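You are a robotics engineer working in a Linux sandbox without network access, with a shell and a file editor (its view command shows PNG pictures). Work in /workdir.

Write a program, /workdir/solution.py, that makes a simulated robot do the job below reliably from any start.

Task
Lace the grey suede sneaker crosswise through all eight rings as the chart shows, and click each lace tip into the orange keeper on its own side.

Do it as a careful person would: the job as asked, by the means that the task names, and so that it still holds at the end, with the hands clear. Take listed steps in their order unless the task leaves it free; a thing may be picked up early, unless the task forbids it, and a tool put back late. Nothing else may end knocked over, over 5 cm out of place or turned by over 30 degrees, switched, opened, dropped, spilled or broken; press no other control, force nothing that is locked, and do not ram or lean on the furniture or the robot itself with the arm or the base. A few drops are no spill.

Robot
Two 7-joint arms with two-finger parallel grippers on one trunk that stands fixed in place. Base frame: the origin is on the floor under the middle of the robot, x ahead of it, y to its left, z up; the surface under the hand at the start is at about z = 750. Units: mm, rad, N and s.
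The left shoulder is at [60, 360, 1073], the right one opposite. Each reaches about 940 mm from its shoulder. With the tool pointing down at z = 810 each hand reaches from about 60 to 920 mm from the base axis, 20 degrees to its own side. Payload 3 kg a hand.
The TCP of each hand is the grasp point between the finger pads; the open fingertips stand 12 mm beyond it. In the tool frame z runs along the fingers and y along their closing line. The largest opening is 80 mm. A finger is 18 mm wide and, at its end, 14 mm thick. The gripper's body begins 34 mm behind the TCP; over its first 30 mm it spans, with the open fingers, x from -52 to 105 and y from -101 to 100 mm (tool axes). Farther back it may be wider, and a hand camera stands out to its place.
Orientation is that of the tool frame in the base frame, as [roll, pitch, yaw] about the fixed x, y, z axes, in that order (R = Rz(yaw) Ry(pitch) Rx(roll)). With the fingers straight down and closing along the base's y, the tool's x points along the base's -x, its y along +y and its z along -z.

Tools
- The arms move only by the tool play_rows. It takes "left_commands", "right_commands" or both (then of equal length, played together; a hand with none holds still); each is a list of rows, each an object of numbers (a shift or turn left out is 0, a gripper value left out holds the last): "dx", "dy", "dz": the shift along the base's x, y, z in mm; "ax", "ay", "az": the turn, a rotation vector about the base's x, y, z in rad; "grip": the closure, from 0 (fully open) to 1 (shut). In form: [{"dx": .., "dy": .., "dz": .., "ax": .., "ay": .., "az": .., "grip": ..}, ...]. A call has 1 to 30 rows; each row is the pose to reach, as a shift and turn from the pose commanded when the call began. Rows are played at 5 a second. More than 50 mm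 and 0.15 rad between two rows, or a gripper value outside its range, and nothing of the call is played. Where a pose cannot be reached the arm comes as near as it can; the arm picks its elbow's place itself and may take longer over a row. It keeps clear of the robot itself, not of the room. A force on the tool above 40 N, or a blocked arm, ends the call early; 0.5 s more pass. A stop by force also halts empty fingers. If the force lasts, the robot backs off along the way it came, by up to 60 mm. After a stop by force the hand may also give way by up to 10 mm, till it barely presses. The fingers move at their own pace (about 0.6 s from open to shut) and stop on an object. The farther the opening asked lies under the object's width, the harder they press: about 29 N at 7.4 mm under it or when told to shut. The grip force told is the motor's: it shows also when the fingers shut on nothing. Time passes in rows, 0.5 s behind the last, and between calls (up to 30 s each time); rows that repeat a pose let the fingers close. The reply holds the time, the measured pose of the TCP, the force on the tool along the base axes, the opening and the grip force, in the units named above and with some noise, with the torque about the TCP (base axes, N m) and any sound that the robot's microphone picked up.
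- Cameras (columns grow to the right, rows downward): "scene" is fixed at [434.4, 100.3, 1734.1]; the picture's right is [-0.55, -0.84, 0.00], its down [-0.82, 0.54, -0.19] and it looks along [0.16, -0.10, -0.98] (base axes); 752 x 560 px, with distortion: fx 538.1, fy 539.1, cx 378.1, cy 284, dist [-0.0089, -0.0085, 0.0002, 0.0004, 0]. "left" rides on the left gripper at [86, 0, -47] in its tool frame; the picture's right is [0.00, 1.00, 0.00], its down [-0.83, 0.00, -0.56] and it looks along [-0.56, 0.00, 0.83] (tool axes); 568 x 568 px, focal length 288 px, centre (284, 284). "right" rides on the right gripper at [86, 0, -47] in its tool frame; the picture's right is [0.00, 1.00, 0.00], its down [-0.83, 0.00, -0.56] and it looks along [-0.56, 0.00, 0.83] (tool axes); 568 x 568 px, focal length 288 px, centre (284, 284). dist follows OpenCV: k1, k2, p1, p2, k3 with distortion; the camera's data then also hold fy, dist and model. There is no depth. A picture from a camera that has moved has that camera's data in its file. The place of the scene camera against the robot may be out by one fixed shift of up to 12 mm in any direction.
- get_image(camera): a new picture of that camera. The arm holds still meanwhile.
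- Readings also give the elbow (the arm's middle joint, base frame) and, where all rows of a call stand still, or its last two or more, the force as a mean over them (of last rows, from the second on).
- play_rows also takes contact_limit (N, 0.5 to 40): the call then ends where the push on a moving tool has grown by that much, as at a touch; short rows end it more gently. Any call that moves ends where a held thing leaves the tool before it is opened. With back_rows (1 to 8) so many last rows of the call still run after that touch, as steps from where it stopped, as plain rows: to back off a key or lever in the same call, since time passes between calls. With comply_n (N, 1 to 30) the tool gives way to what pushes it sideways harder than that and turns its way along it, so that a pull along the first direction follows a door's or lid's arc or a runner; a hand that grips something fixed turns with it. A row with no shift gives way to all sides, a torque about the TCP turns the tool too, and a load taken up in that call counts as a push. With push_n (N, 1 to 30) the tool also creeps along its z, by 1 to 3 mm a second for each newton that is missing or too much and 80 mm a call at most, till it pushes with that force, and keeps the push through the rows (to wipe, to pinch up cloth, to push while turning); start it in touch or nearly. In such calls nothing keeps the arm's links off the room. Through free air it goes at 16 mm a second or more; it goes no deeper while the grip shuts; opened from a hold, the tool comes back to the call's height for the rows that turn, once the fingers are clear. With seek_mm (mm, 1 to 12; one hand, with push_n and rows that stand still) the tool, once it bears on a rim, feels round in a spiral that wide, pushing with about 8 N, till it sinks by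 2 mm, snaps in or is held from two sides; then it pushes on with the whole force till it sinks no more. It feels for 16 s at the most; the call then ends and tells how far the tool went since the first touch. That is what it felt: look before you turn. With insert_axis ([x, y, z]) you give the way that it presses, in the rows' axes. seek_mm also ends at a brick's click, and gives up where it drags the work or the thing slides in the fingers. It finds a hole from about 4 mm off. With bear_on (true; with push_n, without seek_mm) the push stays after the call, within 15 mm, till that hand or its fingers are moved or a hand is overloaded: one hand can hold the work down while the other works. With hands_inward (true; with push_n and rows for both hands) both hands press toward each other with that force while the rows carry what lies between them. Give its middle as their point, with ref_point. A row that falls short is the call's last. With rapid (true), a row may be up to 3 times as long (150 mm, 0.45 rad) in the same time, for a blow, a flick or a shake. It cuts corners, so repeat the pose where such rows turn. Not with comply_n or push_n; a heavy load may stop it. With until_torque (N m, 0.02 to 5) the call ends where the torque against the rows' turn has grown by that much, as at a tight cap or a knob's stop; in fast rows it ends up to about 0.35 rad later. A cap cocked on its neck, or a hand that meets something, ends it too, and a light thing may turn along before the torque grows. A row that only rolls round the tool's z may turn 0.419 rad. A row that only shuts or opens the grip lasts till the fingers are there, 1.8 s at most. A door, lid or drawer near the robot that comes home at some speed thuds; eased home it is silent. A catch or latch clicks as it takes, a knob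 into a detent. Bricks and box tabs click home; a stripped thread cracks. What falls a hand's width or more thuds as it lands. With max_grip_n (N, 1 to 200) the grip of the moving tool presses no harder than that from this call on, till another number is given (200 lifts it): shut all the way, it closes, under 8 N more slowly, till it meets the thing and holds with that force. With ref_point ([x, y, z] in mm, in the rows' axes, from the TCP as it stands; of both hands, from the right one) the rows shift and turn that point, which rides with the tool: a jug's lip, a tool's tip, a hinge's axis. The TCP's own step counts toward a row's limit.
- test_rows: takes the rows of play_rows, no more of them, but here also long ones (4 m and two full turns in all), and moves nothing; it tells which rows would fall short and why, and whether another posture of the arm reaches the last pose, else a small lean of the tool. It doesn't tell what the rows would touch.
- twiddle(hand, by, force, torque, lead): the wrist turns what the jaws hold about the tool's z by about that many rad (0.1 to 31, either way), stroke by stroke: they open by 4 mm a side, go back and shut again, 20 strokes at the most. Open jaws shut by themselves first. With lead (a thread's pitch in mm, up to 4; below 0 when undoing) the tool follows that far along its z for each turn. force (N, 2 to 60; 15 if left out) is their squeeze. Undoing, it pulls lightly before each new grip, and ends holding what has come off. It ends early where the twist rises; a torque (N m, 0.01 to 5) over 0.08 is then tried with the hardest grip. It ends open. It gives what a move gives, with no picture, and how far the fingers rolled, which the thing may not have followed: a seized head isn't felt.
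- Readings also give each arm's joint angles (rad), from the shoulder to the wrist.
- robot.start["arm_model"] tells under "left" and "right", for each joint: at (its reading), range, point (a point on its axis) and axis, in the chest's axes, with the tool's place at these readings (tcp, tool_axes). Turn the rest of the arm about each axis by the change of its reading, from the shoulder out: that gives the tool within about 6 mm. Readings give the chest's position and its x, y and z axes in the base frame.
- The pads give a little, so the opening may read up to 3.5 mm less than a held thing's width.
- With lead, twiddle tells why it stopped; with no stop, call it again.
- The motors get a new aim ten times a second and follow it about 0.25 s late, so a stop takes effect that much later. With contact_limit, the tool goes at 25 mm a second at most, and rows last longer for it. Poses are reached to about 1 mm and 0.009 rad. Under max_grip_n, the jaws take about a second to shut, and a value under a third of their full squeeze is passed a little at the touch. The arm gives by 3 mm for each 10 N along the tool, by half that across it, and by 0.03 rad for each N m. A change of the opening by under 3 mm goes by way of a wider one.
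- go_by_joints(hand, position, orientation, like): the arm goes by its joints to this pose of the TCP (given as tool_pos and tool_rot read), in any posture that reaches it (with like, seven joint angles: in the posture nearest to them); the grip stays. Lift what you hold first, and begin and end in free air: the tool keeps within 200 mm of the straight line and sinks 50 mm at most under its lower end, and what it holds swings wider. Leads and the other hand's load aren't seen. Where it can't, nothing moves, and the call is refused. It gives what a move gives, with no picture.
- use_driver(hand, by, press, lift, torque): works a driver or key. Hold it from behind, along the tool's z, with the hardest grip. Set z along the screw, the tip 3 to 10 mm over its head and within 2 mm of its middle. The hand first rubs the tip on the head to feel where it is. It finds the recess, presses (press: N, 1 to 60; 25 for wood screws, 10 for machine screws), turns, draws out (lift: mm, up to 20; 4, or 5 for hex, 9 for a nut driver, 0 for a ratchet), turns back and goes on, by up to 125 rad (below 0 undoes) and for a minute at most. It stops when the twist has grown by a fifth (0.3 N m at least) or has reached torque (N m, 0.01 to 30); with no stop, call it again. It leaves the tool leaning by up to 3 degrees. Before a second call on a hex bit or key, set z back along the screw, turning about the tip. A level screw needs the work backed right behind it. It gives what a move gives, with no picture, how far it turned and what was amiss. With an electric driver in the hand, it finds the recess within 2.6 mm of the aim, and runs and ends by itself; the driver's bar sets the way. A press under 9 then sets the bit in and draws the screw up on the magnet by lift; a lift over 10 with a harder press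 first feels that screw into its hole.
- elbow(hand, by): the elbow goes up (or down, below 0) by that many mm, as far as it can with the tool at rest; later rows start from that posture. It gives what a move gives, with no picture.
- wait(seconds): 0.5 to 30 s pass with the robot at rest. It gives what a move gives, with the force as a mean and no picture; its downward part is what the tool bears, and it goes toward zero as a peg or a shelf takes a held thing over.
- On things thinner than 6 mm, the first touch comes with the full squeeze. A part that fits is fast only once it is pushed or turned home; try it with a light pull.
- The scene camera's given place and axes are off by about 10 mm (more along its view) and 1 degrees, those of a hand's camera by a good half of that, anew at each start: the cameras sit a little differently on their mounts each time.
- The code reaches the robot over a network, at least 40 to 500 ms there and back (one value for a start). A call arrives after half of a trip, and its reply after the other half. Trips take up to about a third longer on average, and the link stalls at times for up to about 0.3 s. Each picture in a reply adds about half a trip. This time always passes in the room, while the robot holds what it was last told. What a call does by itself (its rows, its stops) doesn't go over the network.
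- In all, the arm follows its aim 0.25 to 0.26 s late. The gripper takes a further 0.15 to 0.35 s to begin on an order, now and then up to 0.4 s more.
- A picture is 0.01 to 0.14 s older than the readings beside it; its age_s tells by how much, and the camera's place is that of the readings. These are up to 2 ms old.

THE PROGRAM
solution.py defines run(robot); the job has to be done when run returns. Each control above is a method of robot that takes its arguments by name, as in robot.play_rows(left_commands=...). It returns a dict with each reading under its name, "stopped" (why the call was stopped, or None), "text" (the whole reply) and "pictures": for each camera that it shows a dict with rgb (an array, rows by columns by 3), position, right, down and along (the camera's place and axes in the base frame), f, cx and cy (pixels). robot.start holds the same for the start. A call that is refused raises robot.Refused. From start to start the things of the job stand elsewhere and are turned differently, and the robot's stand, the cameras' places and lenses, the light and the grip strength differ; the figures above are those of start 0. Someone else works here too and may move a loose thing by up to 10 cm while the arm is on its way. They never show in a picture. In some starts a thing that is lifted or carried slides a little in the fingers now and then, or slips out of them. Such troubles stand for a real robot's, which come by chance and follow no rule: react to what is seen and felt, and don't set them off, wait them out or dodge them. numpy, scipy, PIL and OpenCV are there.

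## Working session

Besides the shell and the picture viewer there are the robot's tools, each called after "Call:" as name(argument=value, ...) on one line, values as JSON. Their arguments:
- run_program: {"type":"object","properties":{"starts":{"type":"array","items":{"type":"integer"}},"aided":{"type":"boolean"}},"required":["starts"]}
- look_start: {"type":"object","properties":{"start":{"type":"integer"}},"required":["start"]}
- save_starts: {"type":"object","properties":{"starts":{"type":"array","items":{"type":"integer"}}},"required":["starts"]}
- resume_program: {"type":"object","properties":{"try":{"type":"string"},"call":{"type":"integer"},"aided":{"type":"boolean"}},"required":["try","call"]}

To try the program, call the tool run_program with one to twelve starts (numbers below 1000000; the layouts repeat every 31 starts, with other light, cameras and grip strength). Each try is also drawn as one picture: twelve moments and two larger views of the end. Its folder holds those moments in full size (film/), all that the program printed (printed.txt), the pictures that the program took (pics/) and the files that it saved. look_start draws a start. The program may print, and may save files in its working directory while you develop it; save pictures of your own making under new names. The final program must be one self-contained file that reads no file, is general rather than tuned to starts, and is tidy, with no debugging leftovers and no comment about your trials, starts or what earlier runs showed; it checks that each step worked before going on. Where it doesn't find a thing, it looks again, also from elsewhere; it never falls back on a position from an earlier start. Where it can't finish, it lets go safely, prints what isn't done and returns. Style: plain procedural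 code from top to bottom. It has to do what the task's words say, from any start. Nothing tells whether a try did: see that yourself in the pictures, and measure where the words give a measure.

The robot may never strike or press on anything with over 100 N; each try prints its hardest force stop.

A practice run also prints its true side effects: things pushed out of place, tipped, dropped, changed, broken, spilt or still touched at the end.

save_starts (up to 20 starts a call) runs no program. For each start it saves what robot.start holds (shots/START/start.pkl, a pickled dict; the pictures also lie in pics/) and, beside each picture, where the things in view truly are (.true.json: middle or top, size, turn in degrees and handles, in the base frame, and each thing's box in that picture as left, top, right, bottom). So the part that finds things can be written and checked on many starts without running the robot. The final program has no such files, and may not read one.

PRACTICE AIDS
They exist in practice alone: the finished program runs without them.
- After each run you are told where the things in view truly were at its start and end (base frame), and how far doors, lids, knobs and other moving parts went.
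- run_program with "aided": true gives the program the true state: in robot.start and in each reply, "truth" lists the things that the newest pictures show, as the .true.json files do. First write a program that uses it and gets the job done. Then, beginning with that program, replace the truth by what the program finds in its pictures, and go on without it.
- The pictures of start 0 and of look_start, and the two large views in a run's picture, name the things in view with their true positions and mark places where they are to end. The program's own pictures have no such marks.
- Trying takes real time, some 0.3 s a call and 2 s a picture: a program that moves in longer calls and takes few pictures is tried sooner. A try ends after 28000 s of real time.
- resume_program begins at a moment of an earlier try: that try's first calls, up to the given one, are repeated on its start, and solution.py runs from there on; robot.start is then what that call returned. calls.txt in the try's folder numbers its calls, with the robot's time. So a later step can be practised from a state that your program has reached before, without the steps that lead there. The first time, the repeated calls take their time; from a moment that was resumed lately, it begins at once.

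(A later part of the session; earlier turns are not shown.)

```bash
cd /workdir && sed -n 1,400p p2.py
```

```text
def follow_shoe(job, view):
    """Put the frame back on the shoe if this view shows that it has shifted; returns by how much."""
    open_sides = [side for side in (-1, 1) if not job.ends[side].clicked]
    pixels = keeper_holes(view) if len(open_sides) == 2 else last_hole(view, *open_sides)
    if pixels is None:
        return np.inf
    holes = np.array([at_height(view, pixel, KEEPER[2]) for pixel in pixels])
    shift = np.mean(holes - [hole_point(side) for side in open_sides], axis=0)
    turn = np.arctan2(holes[0, 0] - holes[-1, 0], holes[-1, 1] - holes[0, 1])
    moved = max(np.linalg.norm(shift), np.linalg.norm(shift + turn * ROWS[1, 0] * LEFT))
    if moved > 1.0:
        move_frame(job, shift, np.degrees(turn))
    return moved


def measure_shoe(job):
    """Look at the keeper from several sides until the frame is seen to sit on the shoe."""
    for attempt, yaw in enumerate((0, 35, -35, 0, 35, -35, 0, 35)):
        if attempt in (3, 6):
            find_shoe(job)
        if follow_shoe(job, view_keeper(job, yaw, 0, 0, 60, 0, 140)) < 4:
            return
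    raise Trouble("the keeper could not be measured")


# ---------------------------------------------------------------- finding a tip

def brass_marks(view, near):
    """The two end pixels of each slim brass mark that has a tip's size at about that point's distance.

    The stricter colours part a tip from wood, cardboard or reflected light that it touches;
    two patches in line may be one tip with lace across it.
    """
    scale = pixels_per_mm(view, near)
    disc = cv2.getStructuringElement(cv2.MORPH_ELLIPSE, (int(5 * scale) | 1,) * 2)
    marks = []
    for yellow in (0.27, 0.33, 0.39, 0.45):
        mask = cv2.morphologyEx(brass_mask(view, yellow).astype(np.uint8), cv2.MORPH_CLOSE, disc)
        _, labels, stats, centres = cv2.connectedComponentsWithStats(mask)
        areas = stats[:, 4] / scale ** 2
        halves = itertools.combinations(np.flatnonzero((areas > 15) & (areas < 130)), 2)
        patches = [[i] for i in np.flatnonzero((areas > 45) & (areas < 520))]
        patches += [[i, j] for i, j in halves if areas[i] + areas[j] > 45 and np.linalg.norm(centres[i] - centres[j]) < 30 * scale]
        for patch in patches:
            pixels = np.argwhere(np.isin(labels, patch))[:, ::-1]
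            middle = pixels.mean(0)
            spreads, directions = np.linalg.eigh(np.cov(pixels.T))
            along = (pixels - middle) @ directions[:, 1]
            mark = middle + np.outer([along.min(), along.max()], directions[:, 1])
            known = any(min(abs(mark - other).max(), abs(mark - other[::-1]).max()) < 2 * scale for other in marks)
            if 2.6 < np.sqrt(12 * spreads[0]) / scale < 9.5 and 12 < np.ptp(along) / scale < 60 and not known:
                marks.append(mark)
    return marks


def crossing(views, pixels):
    """The point nearest to the rays through one pixel of each view, and by how much they miss it."""
    across = [np.eye(3) - np.outer(d, d) for d in map(ray, views, pixels)]
    point = np.linalg.solve(sum(across), sum(a @ view.position for a, view in zip(across, views)))
    return point, sum(np.linalg.norm(a @ (point - view.position)) for a, view in zip(across, views))


def whiteness_beyond(views, end, outward):
    sideways = unit(np.cross(outward, end - views[0].position))
    points = end + np.array([[a * outward + b * sideways for b in (-2, 0, 2)] for a in (3, 5, 7)])
    return np.mean([np.log(sample(view, np.minimum(view.red, view.blue), points).max(1) + 5) for view in views])


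def yellowness(views, points):
    return np.mean([np.median(sample(view, (view.red - view.blue) / (view.red + 5), points)) for view in views])


def tip_from_marks(views, marks, heading):
    """The tip whose ends lie at these pixels of the two views, or None; the lace tells its rear from its nose."""
    (nose, nose_miss), (rear, rear_miss) = (crossing(views, pair) for pair in zip(*marks))
    if max(nose_miss, rear_miss) > 3.5 or not 19 < np.linalg.norm(nose - rear) < 42 or not -5 < min(nose[2], rear[2]) < 160:
        return None
    line, beyond = np.linspace(nose, rear, 14)[1:-1], np.outer([4, 6, 8, 10], unit(nose - rear))
    beside, yellow = 6 * level(np.cross(nose - rear, UP)), yellowness(views, line)
    runs_on = min(yellowness(views, nose + beyond), yellowness(views, rear - beyond)) > 0.4 * yellow
    if yellow < 0.34 or runs_on or max(yellowness(views, line + beside), yellowness(views, line - beside)) > 0.65 * yellow:
        return None
    if max(nose[2], rear[2]) < 10:
        nose, rear = (at_height(views[1], pixel, max((point[2] + TIP_RADIUS) / 2, TIP_RADIUS)) for pixel, point in zip(marks[1], (nose, rear)))
    axis = unit(nose - rear)
    if whiteness_beyond(views, nose, axis) - whiteness_beyond(views, rear, -axis) > 0.35 * axis @ heading:
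        nose, rear, axis = rear, nose, -axis
    slant = abs(unit(rear - (views[0].position + views[1].position) / 2) @ axis)
    length = np.linalg.norm(nose - rear) - TIP_RADIUS * slant / max(np.sqrt(1 - slant ** 2), 0.5)
    tip = make_tip(nose - np.clip(length - TIP_LENGTH, -2, 2) / 2 * axis, axis)
    tip.views, tip.length, tip.misfit = views, length, abs(length - TIP_LENGTH) + nose_miss + rear_miss
    return tip


def tips_in(views, near, heading):
    """The tips that both views show, each from the pair of marks that fits it best."""
    pairs = itertools.product(*(brass_marks(view, near) for view in views), (1, -1))
    found = [tip_from_marks(views, (first, second[::order]), heading) for first, second, order in pairs]
    tips = []
    for tip in sorted(filter(None, found), key=lambda tip: tip.misfit):
        if tip.misfit < 14 and all(np.linalg.norm(tip.middle - better.middle) > 14 for better in tips):
            tips.append(tip)
    return tips


def hovering(job, position):
    """The position, raised as far as the half-open hand needs to pass over the shoe and a tip standing in the keeper."""
    height = shoe_height(position + grid(range(-28, 29, 2), range(-28, 29, 2), (0,))).max() + 24
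    if any(end.clicked for end in job.ends.values()):
        height = max(height, np.interp(np.linalg.norm(position[:2]), (60, 70, 125, 135), (180, 128, 128, 0)))
    return np.r_[position[:2], max(position[2], height)]


def tips_near(job, place, heading, ahead):
    """Take two pictures side by side over a place and return the tips there."""
    centre = np.r_[place[:2], max(100.0, place[2] + 48)]
    axes = easy_axes(job, centre, ahead, 25)
    offsets, views = [axes @ [-25, aside, 0] for aside in (-30, 30)], []
    for offset in offsets:
        centre = brought_in_reach(job, centre + offset, axes) - offset
    if jaw_width(job) > 35:
        set_opening(job, 30)
    for offset in sorted(offsets, key=lambda offset: offset @ (centre - pose(job)[0])):
        position = hovering(job, centre + offset)
        now, now_axes = pose(job)
        if views or np.linalg.norm((position - now)[:2]) < 70 and now_axes[:, 0] @ axes[:, 0] > 0.8:
            height = max(min(now[2], hovering(job, now * [1, 1, 0])[2]), position[2])
            travel(job, (np.r_[now[:2], max(now[2], height)], now_axes), (np.r_[position[:2], height], axes), (position, axes))
        else:
            hop(job, position, axes, opening=30)
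        views.append(look(job))
    return tips_in(views, place, heading)


def survey_marks(job):
    """Survey the shoe and the table round it; yields the place and direction of each brass mark."""
    axes = hand_axes(level(shoulder(job)))
    for along, across in ((-90, 0), (-90, -170), (-90, 170), (-250, 0), (20, -110), (20, 110)):
        hop(job, brought_in_reach(job, np.array([along, across, 290.0]), axes), axes, opening=80)
        view = look(job)
        found = []
        for mark in brass_marks(view, view.position * [1, 1, 0] + [0, 0, 30] - 100 * axes[:, 0]):
            heights = np.arange(130.0, 0.0, -2.0)
            line = np.array([at_height(view, mark.mean(0), height) for height in heights])
            height = heights[np.argmax(heights <= shoe_height(line) + 3)]
            first, second = (at_height(view, pixel, height) for pixel in mark)
            middle = (first + second) / 2
            known = any(np.linalg.norm(middle - place) < 20 for place, _ in found)
            if np.linalg.norm(middle) < END_LENGTH and np.linalg.norm(first - second) < 60 and not known:
                found.append((middle, unit(second - first)))
        yield found


def own_tip(job, end, tips):
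    """Of the tips seen, the one that belongs to this end of the lace."""
    def distance(tip, other):
        return np.linalg.norm(tip.middle - other.middle)

    other = job.ends[-end.home]
    around = grid(range(-30, 31, 10), range(-30, 31, 10), (0,))
    tips = [tip for tip in tips if tip.middle[2] < shoe_height(tip.middle + around).max() + 30]
    if other.clicked:
        tips = [tip for tip in tips if distance(tip, other.tip) > 15]
    else:
        others = min(tips, key=lambda tip: distance(tip, other.tip) - min(distance(tip, end.tip), 70), default=None)
        if others and distance(others, other.tip) < min(70, distance(others, end.tip)):
            other.tip = others
            tips = [tip for tip in tips if distance(tip, others) > 6]
    tips = [tip for tip in tips if np.linalg.norm(tip.rear - row_point(end.rings, end.side)) < free_length(end) + ROW_LENGTH]
    return min(tips, key=lambda tip: distance(tip, end.tip), default=None)


def search_tip(job, end):
    """Look everywhere for this end's tip; None if it is hidden."""
    for found in survey_marks(job):
        for place, direction in sorted(found, key=lambda mark: np.linalg.norm(mark[0] - end.tip.middle))[:3]:
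            outward = direction * np.sign(direction[1] * place[1] + 1e-9)
            tip = own_tip(job, end, tips_near(job, place, np.zeros(3), outward))
            if tip:
                return tip
    return None


def straightened(tip, side):
    """Where the tip of a laced end comes to rest, once the springy lace has pushed it as far from the last ring as it goes."""
    ring = row_point(4, side) * [1, 1, 0]
    along, across, _ = (tip.nose - ring) * [1, side, 1]
    outward = about(UP, -side * np.clip(np.degrees(np.arctan2(along, across)), -66, 10)) @ (side * LEFT)
    return make_tip(ring + (END_LENGTH - 4 * ROW_LENGTH + 12) * outward + TIP_RADIUS * UP, outward)


def find_tip(job, end):
    """Look at this end's tip until it is seen to lie still; search if it is not where it was left. None if it stays unseen."""
    turns, searched = [0, 0, 50, -50], False
    for _ in range(14):
        guess = straightened(end.tip, end.side) if is_laced(end) and len(turns) % 2 else end.tip
        ahead = about(UP, turns[0] + 180 * is_due_for_keeper(job, end)) @ guess.axis
        tip = own_tip(job, end, tips_near(job, guess.middle, guess.axis, ahead))
        if not tip:
            turns.pop(0)
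        if not turns and not searched:
            measure_shoe(job)
            tip, searched = search_tip(job, end), True
        if tip:
            moved = max(np.linalg.norm(tip.nose - end.tip.nose), np.linalg.norm(tip.rear - end.tip.rear))
            end.tip, turns = tip, [turns[0] if turns else 0, 0, 50, -50]
            if moved < 2.5:
                return tip
        if not turns:
            break
    return None


def lies_on_table(tip):
    return max(tip.nose[2], tip.rear[2]) < 6.5 and tip.length > 31


def lies_in_ring(tip, row, side):
    ring = row_point(row, side)
    if side * tip.axis[1] < 0.4:
        return False
    out = (tip.nose[1] - ring[1]) / tip.axis[1]
    return 8 < out < TIP_LENGTH + 4 and np.linalg.norm(tip.nose - out * tip.axis - ring) < 6.5


# ---------------------------------------------------------------- taking and laying down a tip

def finger_points(opening):
    across = np.r_[opening / 2:opening / 2 + FINGER_THICKNESS + 1:2]
    return grid(range(-9, 10, 3), np.r_[-across, across], (FINGER_END,))


def blocked_share(tip, position, axes, opening):
    """How much of the table under and between the fingers is covered by anything but this tip."""
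    points = position + grid(range(-10, 11, 2), np.arange(-15 - opening / 2, 15.1 + opening / 2), (FINGER_END,)) @ axes.T
    points[:, 2] = 2
    beside = abs((points - tip.rear) @ np.cross(UP, level(tip.axis)))
    points = points[beside > 5.5 + 0.3 * np.maximum((tip.rear - points) @ tip.axis, 0)]
    return 1 - np.mean(np.max([sample(view, table_mask(view), points) for view in tip.views], axis=0))


def rear_grasp_pose(tip, upright, yaw=0):
    """For threading, the nose points toward the camera; to be stood upright, away from it."""
    heading = about(UP, yaw) @ level(tip.axis)
    if upright:
        axes = hand_axes(-heading) @ about([0, 1, 0], -KEEPER_LEAN)
        touch, corner = tip.rear + 2.5 * tip.axis, [PAD_HALF, 0, FINGER_END]
    else:
        axes = hand_axes(heading)
        touch, corner = tip.rear + 3.0 * tip.axis, [0, 0, FINGER_END]
    return np.r_[touch[:2], -1.0] - axes @ corner, axes


def plan_rear_grasp(job, tip, upright):
    if not lies_on_table(tip):
        return None
    for yaw, opening in itertools.product((0, 8, -8) if upright else (0, 10, -10, 18, -18, 24, -24, 30, -30), (22, 17, 13)):
        position, axes = rear_grasp_pose(tip, upright, yaw)
        opening += abs(yaw) / 3
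        if in_reach(job, position, axes) and body_is_clear(position, axes) and blocked_share(tip, position, axes, opening) < 0.02:
            return position, axes, opening
    return None


def plan_any_grasp(job, tip, misses):
    """The grasp with most room for the fingers, however the tip lies, or None; misses shift it along the tip."""
    best, least, favoured = None, np.inf, (5, 18, 30)[misses // 2 % 3]
    leans = (0, 18, 35) if tip.middle[2] < 8 else (0,)
    for lean, from_nose, yaw, roll in itertools.product(leans, (1, 5, 12, 18, 25, 32), range(-180, 180, 15), (0, -15, 15)):
        slope = np.clip(np.degrees(np.arcsin(tip.axis[2])) * np.cos(np.radians(yaw)), -20, 20)
        axes = hand_axes(about(UP, yaw) @ level(tip.axis)) @ about([0, 1, 0], slope + lean) @ about([1, 0, 0], roll)
        askew = abs(axes[:, 1] @ tip.axis)
        if askew > 0.55 or lean and not 12 <= from_nose <= 25 + 7 * (abs(yaw) < 90):
            continue
        opening = 12 + 20 * askew
        position = tip.nose - from_nose * tip.axis - 6.5 * axes[:, 2]
        fingers = position + finger_points(opening) @ axes.T
        sunk = max(np.max(shoe_height(fingers) - fingers[:, 2]), 0)
        cost = sunk + 6 * askew + abs(roll) / 15 + abs(from_nose - favoured) / 15 + abs(yaw) / 120
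        if sunk < 14 and cost < least and in_reach(job, position, axes) and body_is_clear(position + sunk * UP, axes, margin=3):
            cost += 60 * blocked_share(tip, position, axes, opening) * (tip.middle[2] < 8)
            if cost < least:
                position[2] += max(-1.0 - fingers[:, 2].min(), 0)
                best, least = (position, axes, opening), cost
    return best


def lower_fingers(job, position, axes, short):
    """Come down gently; a touch may stop the fingers `short` of the place and no more."""
    for _ in range(4):
        touched = travel(job, (position, axes), step=2, contact_limit=3, may_stop=True)
        push = job.reading[job.hand + "_force"][2]
        if touched or push > 2 or -0.8 < pose(job)[0][2] - position[2] < 0.6:
            break
    now, _ = pose(job)
    if now[2] > position[2] + short:
        raise Trouble("something is in the way of the fingers")
    if push > 1.5:
        travel(job, (now + 0.3 * push * UP, axes))


def in_hand(tip, position, axes):
    """Where a tip will sit, in the tool's frame, once the fingers have closed on it at this pose."""
    nose, axis = axes.T @ (tip.nose - position), axes.T @ tip.axis
    from_nose = np.clip((nose - [0, 0, 9]) @ axis, 0, TIP_LENGTH)
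    in_jaws = unit(axis * [1, 0, 1])
    return make_tip((nose - from_nose * axis) * [1, 0, 1] + from_nose * in_jaws, in_jaws)


def pinch(job, end, holds, position, axes, opening, short=2.8):
    """Come down on this end's tip or lace and close the fingers firmly on it."""
    on_table = position[2] < 20
    end.misses += 1
    above = position - (15 if on_table else 25) * axes[:, 2]
    now, now_axes = pose(job)
    near = np.linalg.norm((now - position)[:2]) < 75 and now_axes[:, 0] @ axes[:, 0] > 0.7
    hop(job, above, axes, opening=opening, height=max(above[2] + 15, now[2]) if near else None)
    settle(job, above, axes, tolerance=1.2)
    if on_table and opening > 14:
        # The fingers reach farther as they close, so most of the closing is done off the table.
        lower_fingers(job, position + 2.2 * UP, axes, short - 1)
        set_opening(job, 11)
    lower_fingers(job, position, axes, short)
    play(job, [{"grip": 1.0}], max_grip_n=7)
    for force in (200, 25, 200, 25) if holds is holds_tip else (18,):
        play(job, [{"grip": 1.0}] * 2, max_grip_n=force)
        if not holds(job):
            raise Trouble("the fingers did not close on what they came for")
        if job.reading[job.hand + "_gripper_force"] > 16:
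            break
    end.misses = 0


def grip_tip(job, end, position, axes, opening, short=2.8):
    pinch(job, end, holds_tip, position, axes, opening, short)
    job.held = in_hand(end.tip, *pose(job))


def holding(job, nose, axes):
    """The pose that puts the held tip's nose at a point."""
    return nose - axes @ job.held.nose, axes


def release(job, end, opening):
    position, axes = pose(job)
    end.tip = make_tip(position + axes @ job.held.nose, axes @ job.held.axis)
    job.held = None
    set_opening(job, opening)


def laying_pose(job, held, spot):
    """The pose that lays a tip, so held, at a spot; the hand leans where that helps it to reach."""
    axes = hand_axes(spot.axis * np.sign(held.axis[0] + 0.05))
    choices = []
    for lean in (0, 6, -6, 12, -12, 18, -18):
        leaning = axes @ about([0, 1, 0], lean)
        lowest = np.r_[grid((-PAD_HALF, PAD_HALF), (0,), (FINGER_END,)), [held.nose, held.rear] - TIP_RADIUS * leaning[2]] @ leaning[2]
        position = np.r_[(spot.nose - leaning @ held.nose)[:2], 1.2 - lowest.min()]
        cost = max(wrist_distance(job, position, leaning), WRIST_REACH - 15) + 10 * max(abs(leaning[2] @ held.axis), 0.25)
        choices.append((cost, position, leaning))
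    return min(choices, key=lambda choice: choice[0])[1:]


def free_spot(job, end, ring, distance, held, upright=False):
    """Look over the table beside a ring and choose where a tip can be laid and taken again.

    Slack lace pushes a tip on, so there has to be more table and more reach ahead of it;
    an end that is laid far out springs straight in time.
    """
    side = np.sign(ring[1])
    place = np.array([-75.0, side * (170 if upright else 70 + 0.6 * distance), 200 + 0.25 * distance])
    axes = easy_axes(job, place, (-side if upright else side) * LEFT, 45)
    hop(job, brought_in_reach(job, place, axes), axes)
    view = look(job)
    along, across = np.arange(-420, 241, 2), side * np.arange(0, 461, 2)
    bare = sample(view, table_mask(view), grid(along, across, (2,))).reshape(len(along), len(across)) > 0.5
    bare, table = (2 * ndimage.distance_transform_edt(np.pad(mask, 1))[1:-1, 1:-1] for mask in (bare, ndimage.binary_closing(bare, iterations=4)))

    def lack(room, point, needed):
        return max(needed - room[int((point[0] + 420) / 2), int(abs(point[1]) / 2)], 0)

    def overreach(tip):
        return max(wrist_distance(job, *rear_grasp_pose(tip, upright)) - WRIST_REACH + 5, 0)

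    choices = []
    for away, bearing, bend in grid(range(90, int(max(distance, 200)) + 1, 10), range(-66, 31, 6), range(-45, 46, 15)):
        rear = ring * [1, 1, 0] + away * about(UP, -side * bearing) @ (side * LEFT) + TIP_RADIUS * UP
        heading = about(UP, -side * (bearing + bend)) @ (side * LEFT)
        tip = make_tip(rear + TIP_LENGTH * heading, heading)
        pushed_on = make_tip(tip.nose + np.clip(distance - 100, 10, 45) * heading, heading)
        cost = (lack(bare, tip.rear, 42) ** 2 / 2 + lack(bare, tip.nose, 24) ** 2 + lack(table, pushed_on.nose, 32) ** 2) / 10
        cost += overreach(pushed_on) / 6 + max(90 - np.linalg.norm(tip.middle - job.ends[-end.home].tip.middle), 0) ** 2 / 800
        if distance > 200:
            at_rest = straightened(tip, side)
            cost += lack(table, at_rest.nose, 65) ** 2 / 150 + overreach(at_rest) / 10
        if not lack(table, tip.nose, 12):
            choices.append((cost + (abs(away - distance) / 30) ** 1.5 + abs(bearing) / 25 + (bend / 20) ** 2, tip))
    for _, tip in sorted(choices, key=lambda choice: choice[0]):
```

```bash
cd /workdir && sed -n 400,780p p2.py
```

```text
    for _, tip in sorted(choices, key=lambda choice: choice[0]):
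        poses = [laying_pose(job, held, tip), rear_grasp_pose(tip, upright)]
        if all(in_reach(job, p + 8 * level(p - shoulder(job)), a) and body_is_clear(p, a, margin=12) for p, a in poses):
            return tip
    raise Trouble("there is no free place on the table")


def lay_down(job, end, spot, run_in=0.0):
    """Carry the held tip to a spot on the table, trailing the lace behind it; nearer if the lace holds it back."""
    ring = row_point(end.rings, end.side)
    position, axes = laying_pose(job, job.held, spot)
    if job.held.axis[0] < 0:
        run_in = 0.0  # the camera is on the shoe's side of the fingers
    for nearer in (0, 0, 15, 15, 25):
        position = position + nearer * level(ring - position)
        low = position + 12 * UP - (np.clip(abs(position[1]) - 125, 0, run_in) + 6) * spot.axis
        over = brought_in_reach(job, np.r_[(low - 15 * spot.axis)[:2], np.clip(pose(job)[0][2] - 10, low[2], job.travel_height)], axes)
        if not travel(job, (over, axes), (low, axes), (position + 8 * UP - 3 * spot.axis, axes), step=6, contact_limit=3.5, may_stop=True):
            travel(job, (position, axes), step=3, contact_limit=4, may_stop=True)
            break
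        now, now_axes = pose(job)
        travel(job, (now + 8 * level(ring - now) + 10 * UP, now_axes), step=4)
    release(job, end, 14)
    position, axes = pose(job)
    travel(job, (position + 30 * UP, axes), step=15)


def shift_tip(job, end):
    """Take a tip from wherever it lies to a free spot on its side of the shoe; returns whether there was a way to take it."""
    grasp = plan_any_grasp(job, end.tip, end.misses)
    if grasp is None:
        return False
    position, axes, opening = grasp
    spot = free_spot(job, end, row_point(end.rings, end.side), resting_distance(end), in_hand(end.tip, position, axes), is_due_for_keeper(job, end))
    grip_tip(job, end, position, axes, opening, short=3 if lies_on_table(end.tip) else 6)
    travel(job, (brought_in_reach(job, np.r_[position[:2], job.travel_height + 10], axes), axes), step=5, contact_limit=5)
    lay_down(job, end, spot, run_in=70)
    return True


def views_beside_shoe(job, side):
    place = np.array([-80.0, side * 160, 235.0])
    axes = easy_axes(job, place, side * LEFT, 45)
    views = []
    for shift in ([0, 0, 0], [-45, 40, 0], [-45, -40, 0]):
        hop(job, brought_in_reach(job, place, axes) + axes @ shift, axes, opening=80)
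        views.append(look(job))
    return views


def area_map(mask, window):
    """For each place, the area of the mask within a window round it."""
    return cv2.filter2D(mask.astype(np.float32), -1, window.astype(np.float32))


def distance_to_line(points, start, stop):
    """Distance, as seen from above, of points from the line between two others."""
    offsets, line = (points - start)[..., :2], (stop - start)[:2]
    return np.linalg.norm(offsets - np.clip(offsets @ line / (line @ line), 0, 1)[..., None] * line, axis=-1)


def lace_pinches(job, end, views, side, height):
    """Place, direction and opening of the pinches on this end's lace at one height: best on one strand, far along toward its tip."""
    points = grid(range(-380, 161), side * np.arange(361), (height,)).reshape(-1, 361, 3)
    bare = np.max([sample(view, table_mask(view), points) for view in views], axis=0) > 0.5
    lace = ~bare & (ndimage.distance_transform_edt(ndimage.distance_transform_edt(~bare) < 12) >= 17)
    other = job.ends[-end.home]
    from_ring, from_tip, from_other = (np.linalg.norm(points - point, axis=2) for point in (
        row_point(end.rings, end.side), end.tip.rear, other.tip.middle))
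    pieces, _ = ndimage.label(ndimage.binary_dilation(lace, iterations=5))
    others = ndimage.binary_dilation(lace & np.isin(pieces, pieces[from_other < 20]), iterations=30)
    lace &= ~others | (side == end.side)
    if is_laced(other) and not other.clicked:
        lace &= distance_to_line(points, row_point(4, other.side), straightened(other.tip, other.side).nose) > 28
    merit = from_ring - 0.6 * from_tip - 300 * others + np.minimum(from_other, 80)
    window = grid(range(-52, 53), side * np.arange(-52, 53), (0,)).reshape(105, 105, 3)
    choices = []
    for yaw, opening in itertools.product(range(0, 180, 15), (16, 26, 44, 66) if height < 5 else (26,)):
        along, across, _ = (window @ about(UP, yaw)).transpose(2, 0, 1)
        under_fingers = (abs(along) < 12) & (abs(abs(across) - opening / 2 - 6) < 10)
        front, back = (area_map(lace, (abs(along - edge) < 2) & (abs(across) < opening / 2 - 4)) for edge in (7, -7))
        fits = (np.minimum(front, back) > 8) & (area_map(~bare, under_fingers) < 6)
        choices += [(merit[i, j] - opening - front[i, j] - back[i, j] - height, points[i, j], yaw, opening)
                    for i, j in 3 * np.argwhere(fits[::3, ::3])]
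    return choices


def plan_lace_pinch(job, end, side):
    """A grasp on this end's lace, on the table or in the air on one side of the shoe, or None."""
    views = views_beside_shoe(job, side)
    choices = [choice for height in range(2, 75, 9) for choice in lace_pinches(job, end, views, side, height)]
    grasps = []
    for _, point, yaw, opening in sorted(choices, key=lambda choice: -choice[0]):
        position = np.r_[point[:2], max(point[2] + 2, FINGER_END - 1)]
        for axes in (hand_axes(way * about(UP, yaw) @ HEEL) for way in (side, -side)):
            new = len(grasps) < 3 and all(np.linalg.norm(position - grasp[0]) > 40 for grasp in grasps)
            if new and in_reach(job, position, axes) and body_is_clear(position, axes, margin=6):
                grasps.append((position, axes, opening))
    return grasps[end.misses // 3 % len(grasps)] if grasps else None


def heap_place(nose):
    """Where slack lace can fall beside the shoe, well away from a tip laid with its nose at this point."""
    across = max(abs(nose[1]) - 135, 100)
    along = np.sqrt(max(135 ** 2 - (abs(nose[1]) - across) ** 2, 0))
    return np.array([nose[0] + np.copysign(along, -100 - nose[0]), np.copysign(across, nose[1]), 0.0])


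def haul_lace(job, end):
    """Lift this end's lace until the tip hangs and let the tip down first; a long end's slack is trailed away from it.

    Returns whether there was any lace to take.
    """
    grasp = plan_lace_pinch(job, end, end.side) or plan_lace_pinch(job, end, -end.side)
    if grasp is None:
        return False
    position, axes, _ = grasp
    ring, behind, laced = row_point(end.rings, end.side), free_length(end), is_laced(end)

    def over(point, height):
        height = min(height, ring[2] + 0.95 * behind)
        outward = min(np.linalg.norm((point - ring)[:2]), np.sqrt(max(behind ** 2 - (height - ring[2]) ** 2, 0)))
        place = brought_in_reach(job, np.r_[(ring + outward * level(point - ring))[:2], height], axes)
        return place + max(10 - body_room(place, axes, 12), 0) * UP, axes

    spot = free_spot(job, end, ring, resting_distance(end) if laced else 140, make_tip(np.array([33.0, 0, 10]), HEEL), laced)
    pinch(job, end, holds_lace, *grasp)
    end.tip, end.entered, end.drawn = spot, False, laced or end.rings == 0
    foot = np.array([-70.0, end.side * 110, 0])
    travel(job, over(position, 140), over(foot, min(ring[2] + behind - 20, 520)), step=5, contact_limit=3.2, may_stop=True)
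    if not holds_lace(job):
        raise Trouble("the lace slipped out of the fingers")
    swung = hand_axes(level(spot.nose - ring)) @ hand_axes(level(position - ring)).T @ axes
    if laced and in_reach(job, over(spot.nose, 200)[0], swung):
        axes = swung
    position, _ = pose(job)
    behind = np.linalg.norm(position - ring) - 10
    hanging = free_length(end) + TIP_LENGTH - behind
    landing, _ = over(spot.nose, hanging)
    trail = 0 if laced else min(hanging, 135)
    away = landing + trail * level(heap_place(landing) - landing)
    stops = [over(position, min(position[2], hanging + 40)), (landing, axes), over(away, max(landing[2] - 0.8 * trail, 25)), over(away, 25)]
    travel(job, *stops, step=6, contact_limit=4, may_stop=True)
    if not laced:
        end.tip = make_tip(np.r_[landing[:2], TIP_RADIUS], level(landing - away))
    set_opening(job, 20)
    return True


# ---------------------------------------------------------------- lacing

def free_length(end):
    return END_LENGTH - ROW_LENGTH * end.rings


def is_laced(end):
    return end.rings == 4 and end.drawn


def is_due_for_keeper(job, end):
    return end.rings == 4 and is_laced(job.ends[-end.home])


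def resting_distance(end):
    """How far from its ring a tip is laid aside; a short end lies almost straight."""
    return free_length(end) - 60 if is_laced(end) else 170


def count_ring(end, change):
    end.rings, end.side, end.entered, end.drawn = end.rings + change, -end.side, False, False


def draw_out(job, end):
    """Take the nose that sticks out of a ring, draw the tip through its middle and lay it on the table."""
    tip, side = end.tip, -end.side
    ring = row_point(end.rings + 1, side)
    axes = hand_axes(side * LEFT, 0.25 * HEEL - UP) @ about([0, 1, 0], np.clip(np.degrees(tip.axis[2]), -17, 0))
    out = (tip.nose[1] - ring[1]) / tip.axis[1]
    clear = PAD_HALF + np.clip(out - 11, 3.5, 6) + (0, 2, -1.5)[end.misses % 3]
    pinch = tip.nose - out * tip.axis + max(clear, out - 5) * unit(tip.axis + axes[:, 0])
    position = pinch - 7 * axes[:, 2]
    upright = end.rings == 3 and is_laced(job.ends[-end.home])
    spot = free_spot(job, end, ring, 160 if upright else 105, in_hand(tip, position, axes), upright)
    grip_tip(job, end, position, axes, 12 + 2 * abs((tip.nose - pinch) @ axes[:, 1]), short=4.5)
    way = unit(side * LEFT + 0.22 * HEEL + 0.08 * UP)
    axes = hand_axes(way, 0.25 * HEEL - UP) @ hand_axes(job.held.axis, UP).T
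    out += 2
    for aside, above in ((0.8, 0.5), (3, 2), (-2, 2), (1, -2.5), (0.8, 0.5)):
        centre = ring + aside * HEEL + above * UP
        travel(job, holding(job, centre + (out + 2) * way, axes), step=3)
        if not travel(job, holding(job, centre + (TIP_LENGTH + 28) * way, axes), step=2.5, contact_limit=2.8, may_stop=True):
            break
        out = TIP_LENGTH - 6
    count_ring(end, 1)
    lay_down(job, end, spot)


def draw_slack(job, end, spare=0.0):
    """Lift the held tip until the lace is snug, or all but `spare`; if it comes out too long, it has missed its last ring."""
    ring, full = row_point(end.rings, end.side), free_length(end)
    position, axes = pose(job)
    foot = np.array([np.clip(position[0], -90, -40), end.side * 120.0, 0.0])

    def lifted(length, axes):
        return foot + UP * (ring[2] + np.sqrt(length ** 2 - np.sum((foot - ring)[:2] ** 2))) - axes @ job.held.rear, axes

    for lean in range(0, 75, 5):
        top_axes = about(np.cross(level(foot - shoulder(job)), UP), lean) @ axes
        if wrist_distance(job, *lifted(full + 30 - spare, top_axes)) < WRIST_REACH - 10:
            break
    stops, length = [(brought_in_reach(job, np.r_[position[:2], 140.0], axes), axes)], 0.0
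    for _ in range(5):
        held_back = length < full - 30 and travel(job, *stops, lifted(full - max(30, spare), top_axes), step=5, contact_limit=3.5, may_stop=True)
        if not held_back and spare:
            return
        if not held_back and not travel(job, lifted(full + 30, top_axes), step=2, contact_limit=2.8, may_stop=True):
            return count_ring(end, -1)
        position, axes = pose(job)
        before, length = length, np.linalg.norm(position + axes @ job.held.rear - ring)
        if length > full - 10 or length > full - 50 and length < before + 2:
            return
        stops = [(np.r_[position[:2], max(position[2] - (15 if length > full - 50 else 40), 140)], axes)]
        travel(job, *stops, step=8)
    other = job.ends[-end.home]
    if other.side == end.side and not other.clicked:
        ring = row_point(other.rings, other.side)
        if abs(np.linalg.norm(position + axes @ job.held.rear - ring) - free_length(other)) < 15:
            end.tip = other.tip
            lay_down(job, other, free_spot(job, other, ring, resting_distance(other), job.held, is_laced(other)), run_in=60)
            raise Trouble("the other end's tip was taken")
    if length < 200:
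        raise Trouble("the lace is caught")


def seen_hold(job, view, gripped):
    """The held tip, slid along its own axis to where the camera sees its nose."""
    position, axes = pose(job)
    dome = gripped.nose - TIP_RADIUS * gripped.axis
    outline = dome + TIP_RADIUS * unit(np.cross(LEFT, dome - axes.T @ (view.position - position)))
    slides = np.arange(-12, 9, 0.25)
    points = outline + np.array([[slide * gripped.axis + aside * LEFT for aside in np.arange(-5, 5.1, 0.25)] for slide in slides])
    labels, _ = ndimage.label(sample(view, brass_mask(view), position + points @ axes.T) > 0.5)
    brass = labels == 1 + np.argmax(np.bincount(labels.ravel(), minlength=2)[1:])
    slide = max(slides[brass.sum(1) > 5], default=-np.inf)
    if abs(slide) > 7:
        raise Trouble("the tip has slid in the fingers")
    return make_tip(gripped.nose + 0.8 * slide * gripped.axis, gripped.axis)


def survey_shoe(job, place, axes):
    """With a tip in hand, look down at the keeper until the frame is seen to sit on the shoe."""
    for nudge in (0 * HEEL, 0 * HEEL, 25 * HEEL, -15 * HEEL + 25 * axes[:, 0], 10 * HEEL - 30 * axes[:, 0]):
        travel(job, (brought_in_reach(job, place + nudge, axes), axes), step=15)
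        if follow_shoe(job, look(job)) < 5:
            return
    raise Trouble("the keeper is not where it was")


def push_nose(job, centre, axes):
    """Push the held tip along its own axis through the middle of a ring; returns how far its nose got."""
    axis = axes @ job.held.axis
    out = min(17.5, job.held.nose[0] - PAD_HALF - 3.5)
    for _ in range(3):
        touched = travel(job, holding(job, centre + out * axis, axes), step=2.5, contact_limit=4, may_stop=True)
        position, now_axes = pose(job)
        depth = (position + now_axes @ job.held.nose - centre) @ axis
        if not touched or not 2.5 < depth <= 13:
            break
    return depth


def put_through(job, end):
    """Bring the held tip across the shoe and leave it balanced in the next ring, pushed in from the inside."""
    row, side, gripped = end.rings + 1, -end.side, job.held
    ring = row_point(row, side)
    gap = (ROWS[row - 1, 0] + ring[0]) / 2
    fingers = (0.42 if row == 4 else 0.3) * HEEL - UP
    straight = hand_axes(side * LEFT + 0.05 * HEEL - RING_DIP * UP, fingers)
    aimed = hand_axes(side * LEFT + 0.18 * HEEL - RING_DIP * UP, fingers)
    across = hand_axes(level(straight[:, 0]))
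    over = np.array([gap + 1, ring[1] - side * 3.5, ring[2] + 18])
    travel(job, (brought_in_reach(job, np.array([gap - 10, -side * 150, 215.0]), across), across), step=20)
    for higher in (0.0, 2.5, -2.0):
        survey_shoe(job, np.array([max(gap, -85), -side * 60, 205.0]), across)
        travel(job, holding(job, over - 60 * across[:, 0] + 12 * UP, straight), holding(job, over, straight), step=12)
        job.held = seen_hold(job, look(job), gripped)
        centre = ring - (1.0 if row == 4 else 0.0) * HEEL + higher * UP
        before = holding(job, centre - 3.8 * aimed @ job.held.axis, aimed)
        travel(job, holding(job, over, straight), step=4)
        if not travel(job, holding(job, over - 17 * UP, straight), before, step=3, contact_limit=6, may_stop=True):
            settle(job, *before, point=job.held.nose)
            if push_nose(job, centre, aimed) > 13:
                release(job, end, 9)
                end.entered = True
                position, axes = pose(job)
                return travel(job, (position - 28 * axes[:, 2], axes), step=7)
            travel(job, before, step=4)
        position, axes = pose(job)
        travel(job, (position - 30 * axes[:, 2], axes), step=6)
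    raise Trouble("the tip does not go through the ring")


# ---------------------------------------------------------------- the keeper

def keeper_axes(job, side):
    """The hand lying on its side with the held tip upright, turned as the wrist allows and so that its body has most room."""
    turns = range(-110, -19, 2) if job.hand == "right" else [*range(-80, -59, 2), *range(20, 81, 2)]
    choices = []
    for turn in turns:
        ahead = about(UP, turn) @ level(-shoulder(job))
        position, axes = holding(job, hole_point(side) - HOLE_DEPTH * UP, hand_axes(UP, ahead) @ hand_axes(-job.held.axis, UP).T)
        stretch = max(wrist_distance(job, position + 60 * UP, axes) - WRIST_REACH + 10, 0)
        over_other_hole = side * ahead[1] > 0.35
        choices.append((min(body_room(position, axes, 3), 30) - stretch - abs(abs(turn) - 60) / 20 - 1000 * over_other_hole, axes))
    return max(choices, key=lambda choice: choice[0])[1]


def press_home(job, point, axes):
    """Lower the held tip onto a point of the keeper and on into it; returns whether it clicked."""
    job.heard = ""
    above = holding(job, point + 4 * UP, axes)
    if not travel(job, above, step=5, contact_limit=9, may_stop=True):
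        settle(job, *above, point=job.held.nose)
        for beyond in (-3, 0.5, 2, 3.5, 5, 7):
            touched = travel(job, holding(job, point - (HOLE_DEPTH + beyond) * UP, axes), step=1.2, contact_limit=9, may_stop=True)
            if heard_click(job) or touched and beyond < 0:
                break
    return heard_click(job)


def click_in(job, end):
    """Stand the held tip upright and press it into the hole on its side, feeling round for it, until it clicks."""
    hole, axes = hole_point(end.home), keeper_axes(job, end.home)
    ahead = level(axes[:, 2])
    downward = hand_axes(ahead)
    travel(job, (brought_in_reach(job, np.array([-45, end.home * 120, 250.0]), downward), downward), step=20)
    survey_shoe(job, np.array([-20, 0, 235.0]) - 50 * downward[:, 0] + 15 * end.home * LEFT, downward)
    travel(job, holding(job, hole + 75 * UP - 30 * ahead, axes), holding(job, hole + 25 * UP, axes), step=12)
    for along, across in ((0, 0), (2.2, 0), (-2.2, 0), (1, 2.3), (1, -2.3), (-1.3, 2.3), (-1.3, -2.3), (4.4, 0), (-4.4, 0)):
        end.clicked = press_home(job, hole + along * ahead + across * np.cross(UP, ahead), axes)
        position, now_axes = pose(job)
        if end.clicked:
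            job.travel_height = TRAVEL_HEIGHT + 65
            release(job, end, 11)
            back = position - 45 * now_axes[:, 2]
            return travel(job, (back, now_axes), (back - 30 * ahead + 100 * UP, now_axes), step=8)
        clear = max(position[2], holding(job, hole, axes)[0][2]) + 6
        travel(job, (np.r_[position[:2], clear], axes), step=5)
    travel(job, holding(job, hole + 45 * UP, axes), step=6)
    raise Trouble("the tip does not click into the keeper")


def stands_in_keeper(view, side):
    """Whether metal rises from that hole and turns into white lace at the height of a tip pushed home."""
    top = TIP_LENGTH - HOLE_DEPTH
    sideways = level(np.cross(UP, hole_point(side) - view.position))
    heights = np.arange(0.0, top + 5)
    points = np.array([[hole_point(side) + height * UP + aside * sideways for aside in range(-3, 4)] for height in heights])
    red, blue = sample(view, view.red, points), sample(view, view.blue, points)
    metal = ((blue < 0.6 * red) & (red > 25)).sum(1) >= 3
    lace = ((blue > 0.75 * red) & (blue > 0.75 * np.median(red[heights < 5]))).sum(1) >= 2
    return metal[heights < top - 9].mean() > 0.75 and lace[heights > top].mean() > 0.7


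def check_keeper(job):
    """Look at the keeper from several sides; a tip that is not seen in it is searched for, to be clicked in again."""
    unseen = list(job.ends.values())
    for yaw in (0, 40, -40, 75, -75):
        if unseen:
            view = view_keeper(job, yaw, 0, 0, 140, 0, 150)
            unseen = [end for end in unseen if not stands_in_keeper(view, end.home)]
    for end in unseen:
        tip = search_tip(job, end)
        if tip and np.linalg.norm(tip.middle - hole_point(end.home)) > 25:
            end.tip, end.clicked = tip, False
        else:
            print(f"The {SIDE_NAMES[end.home]} tip has clicked and lies nowhere else, but is not plainly seen in the keeper.")
```

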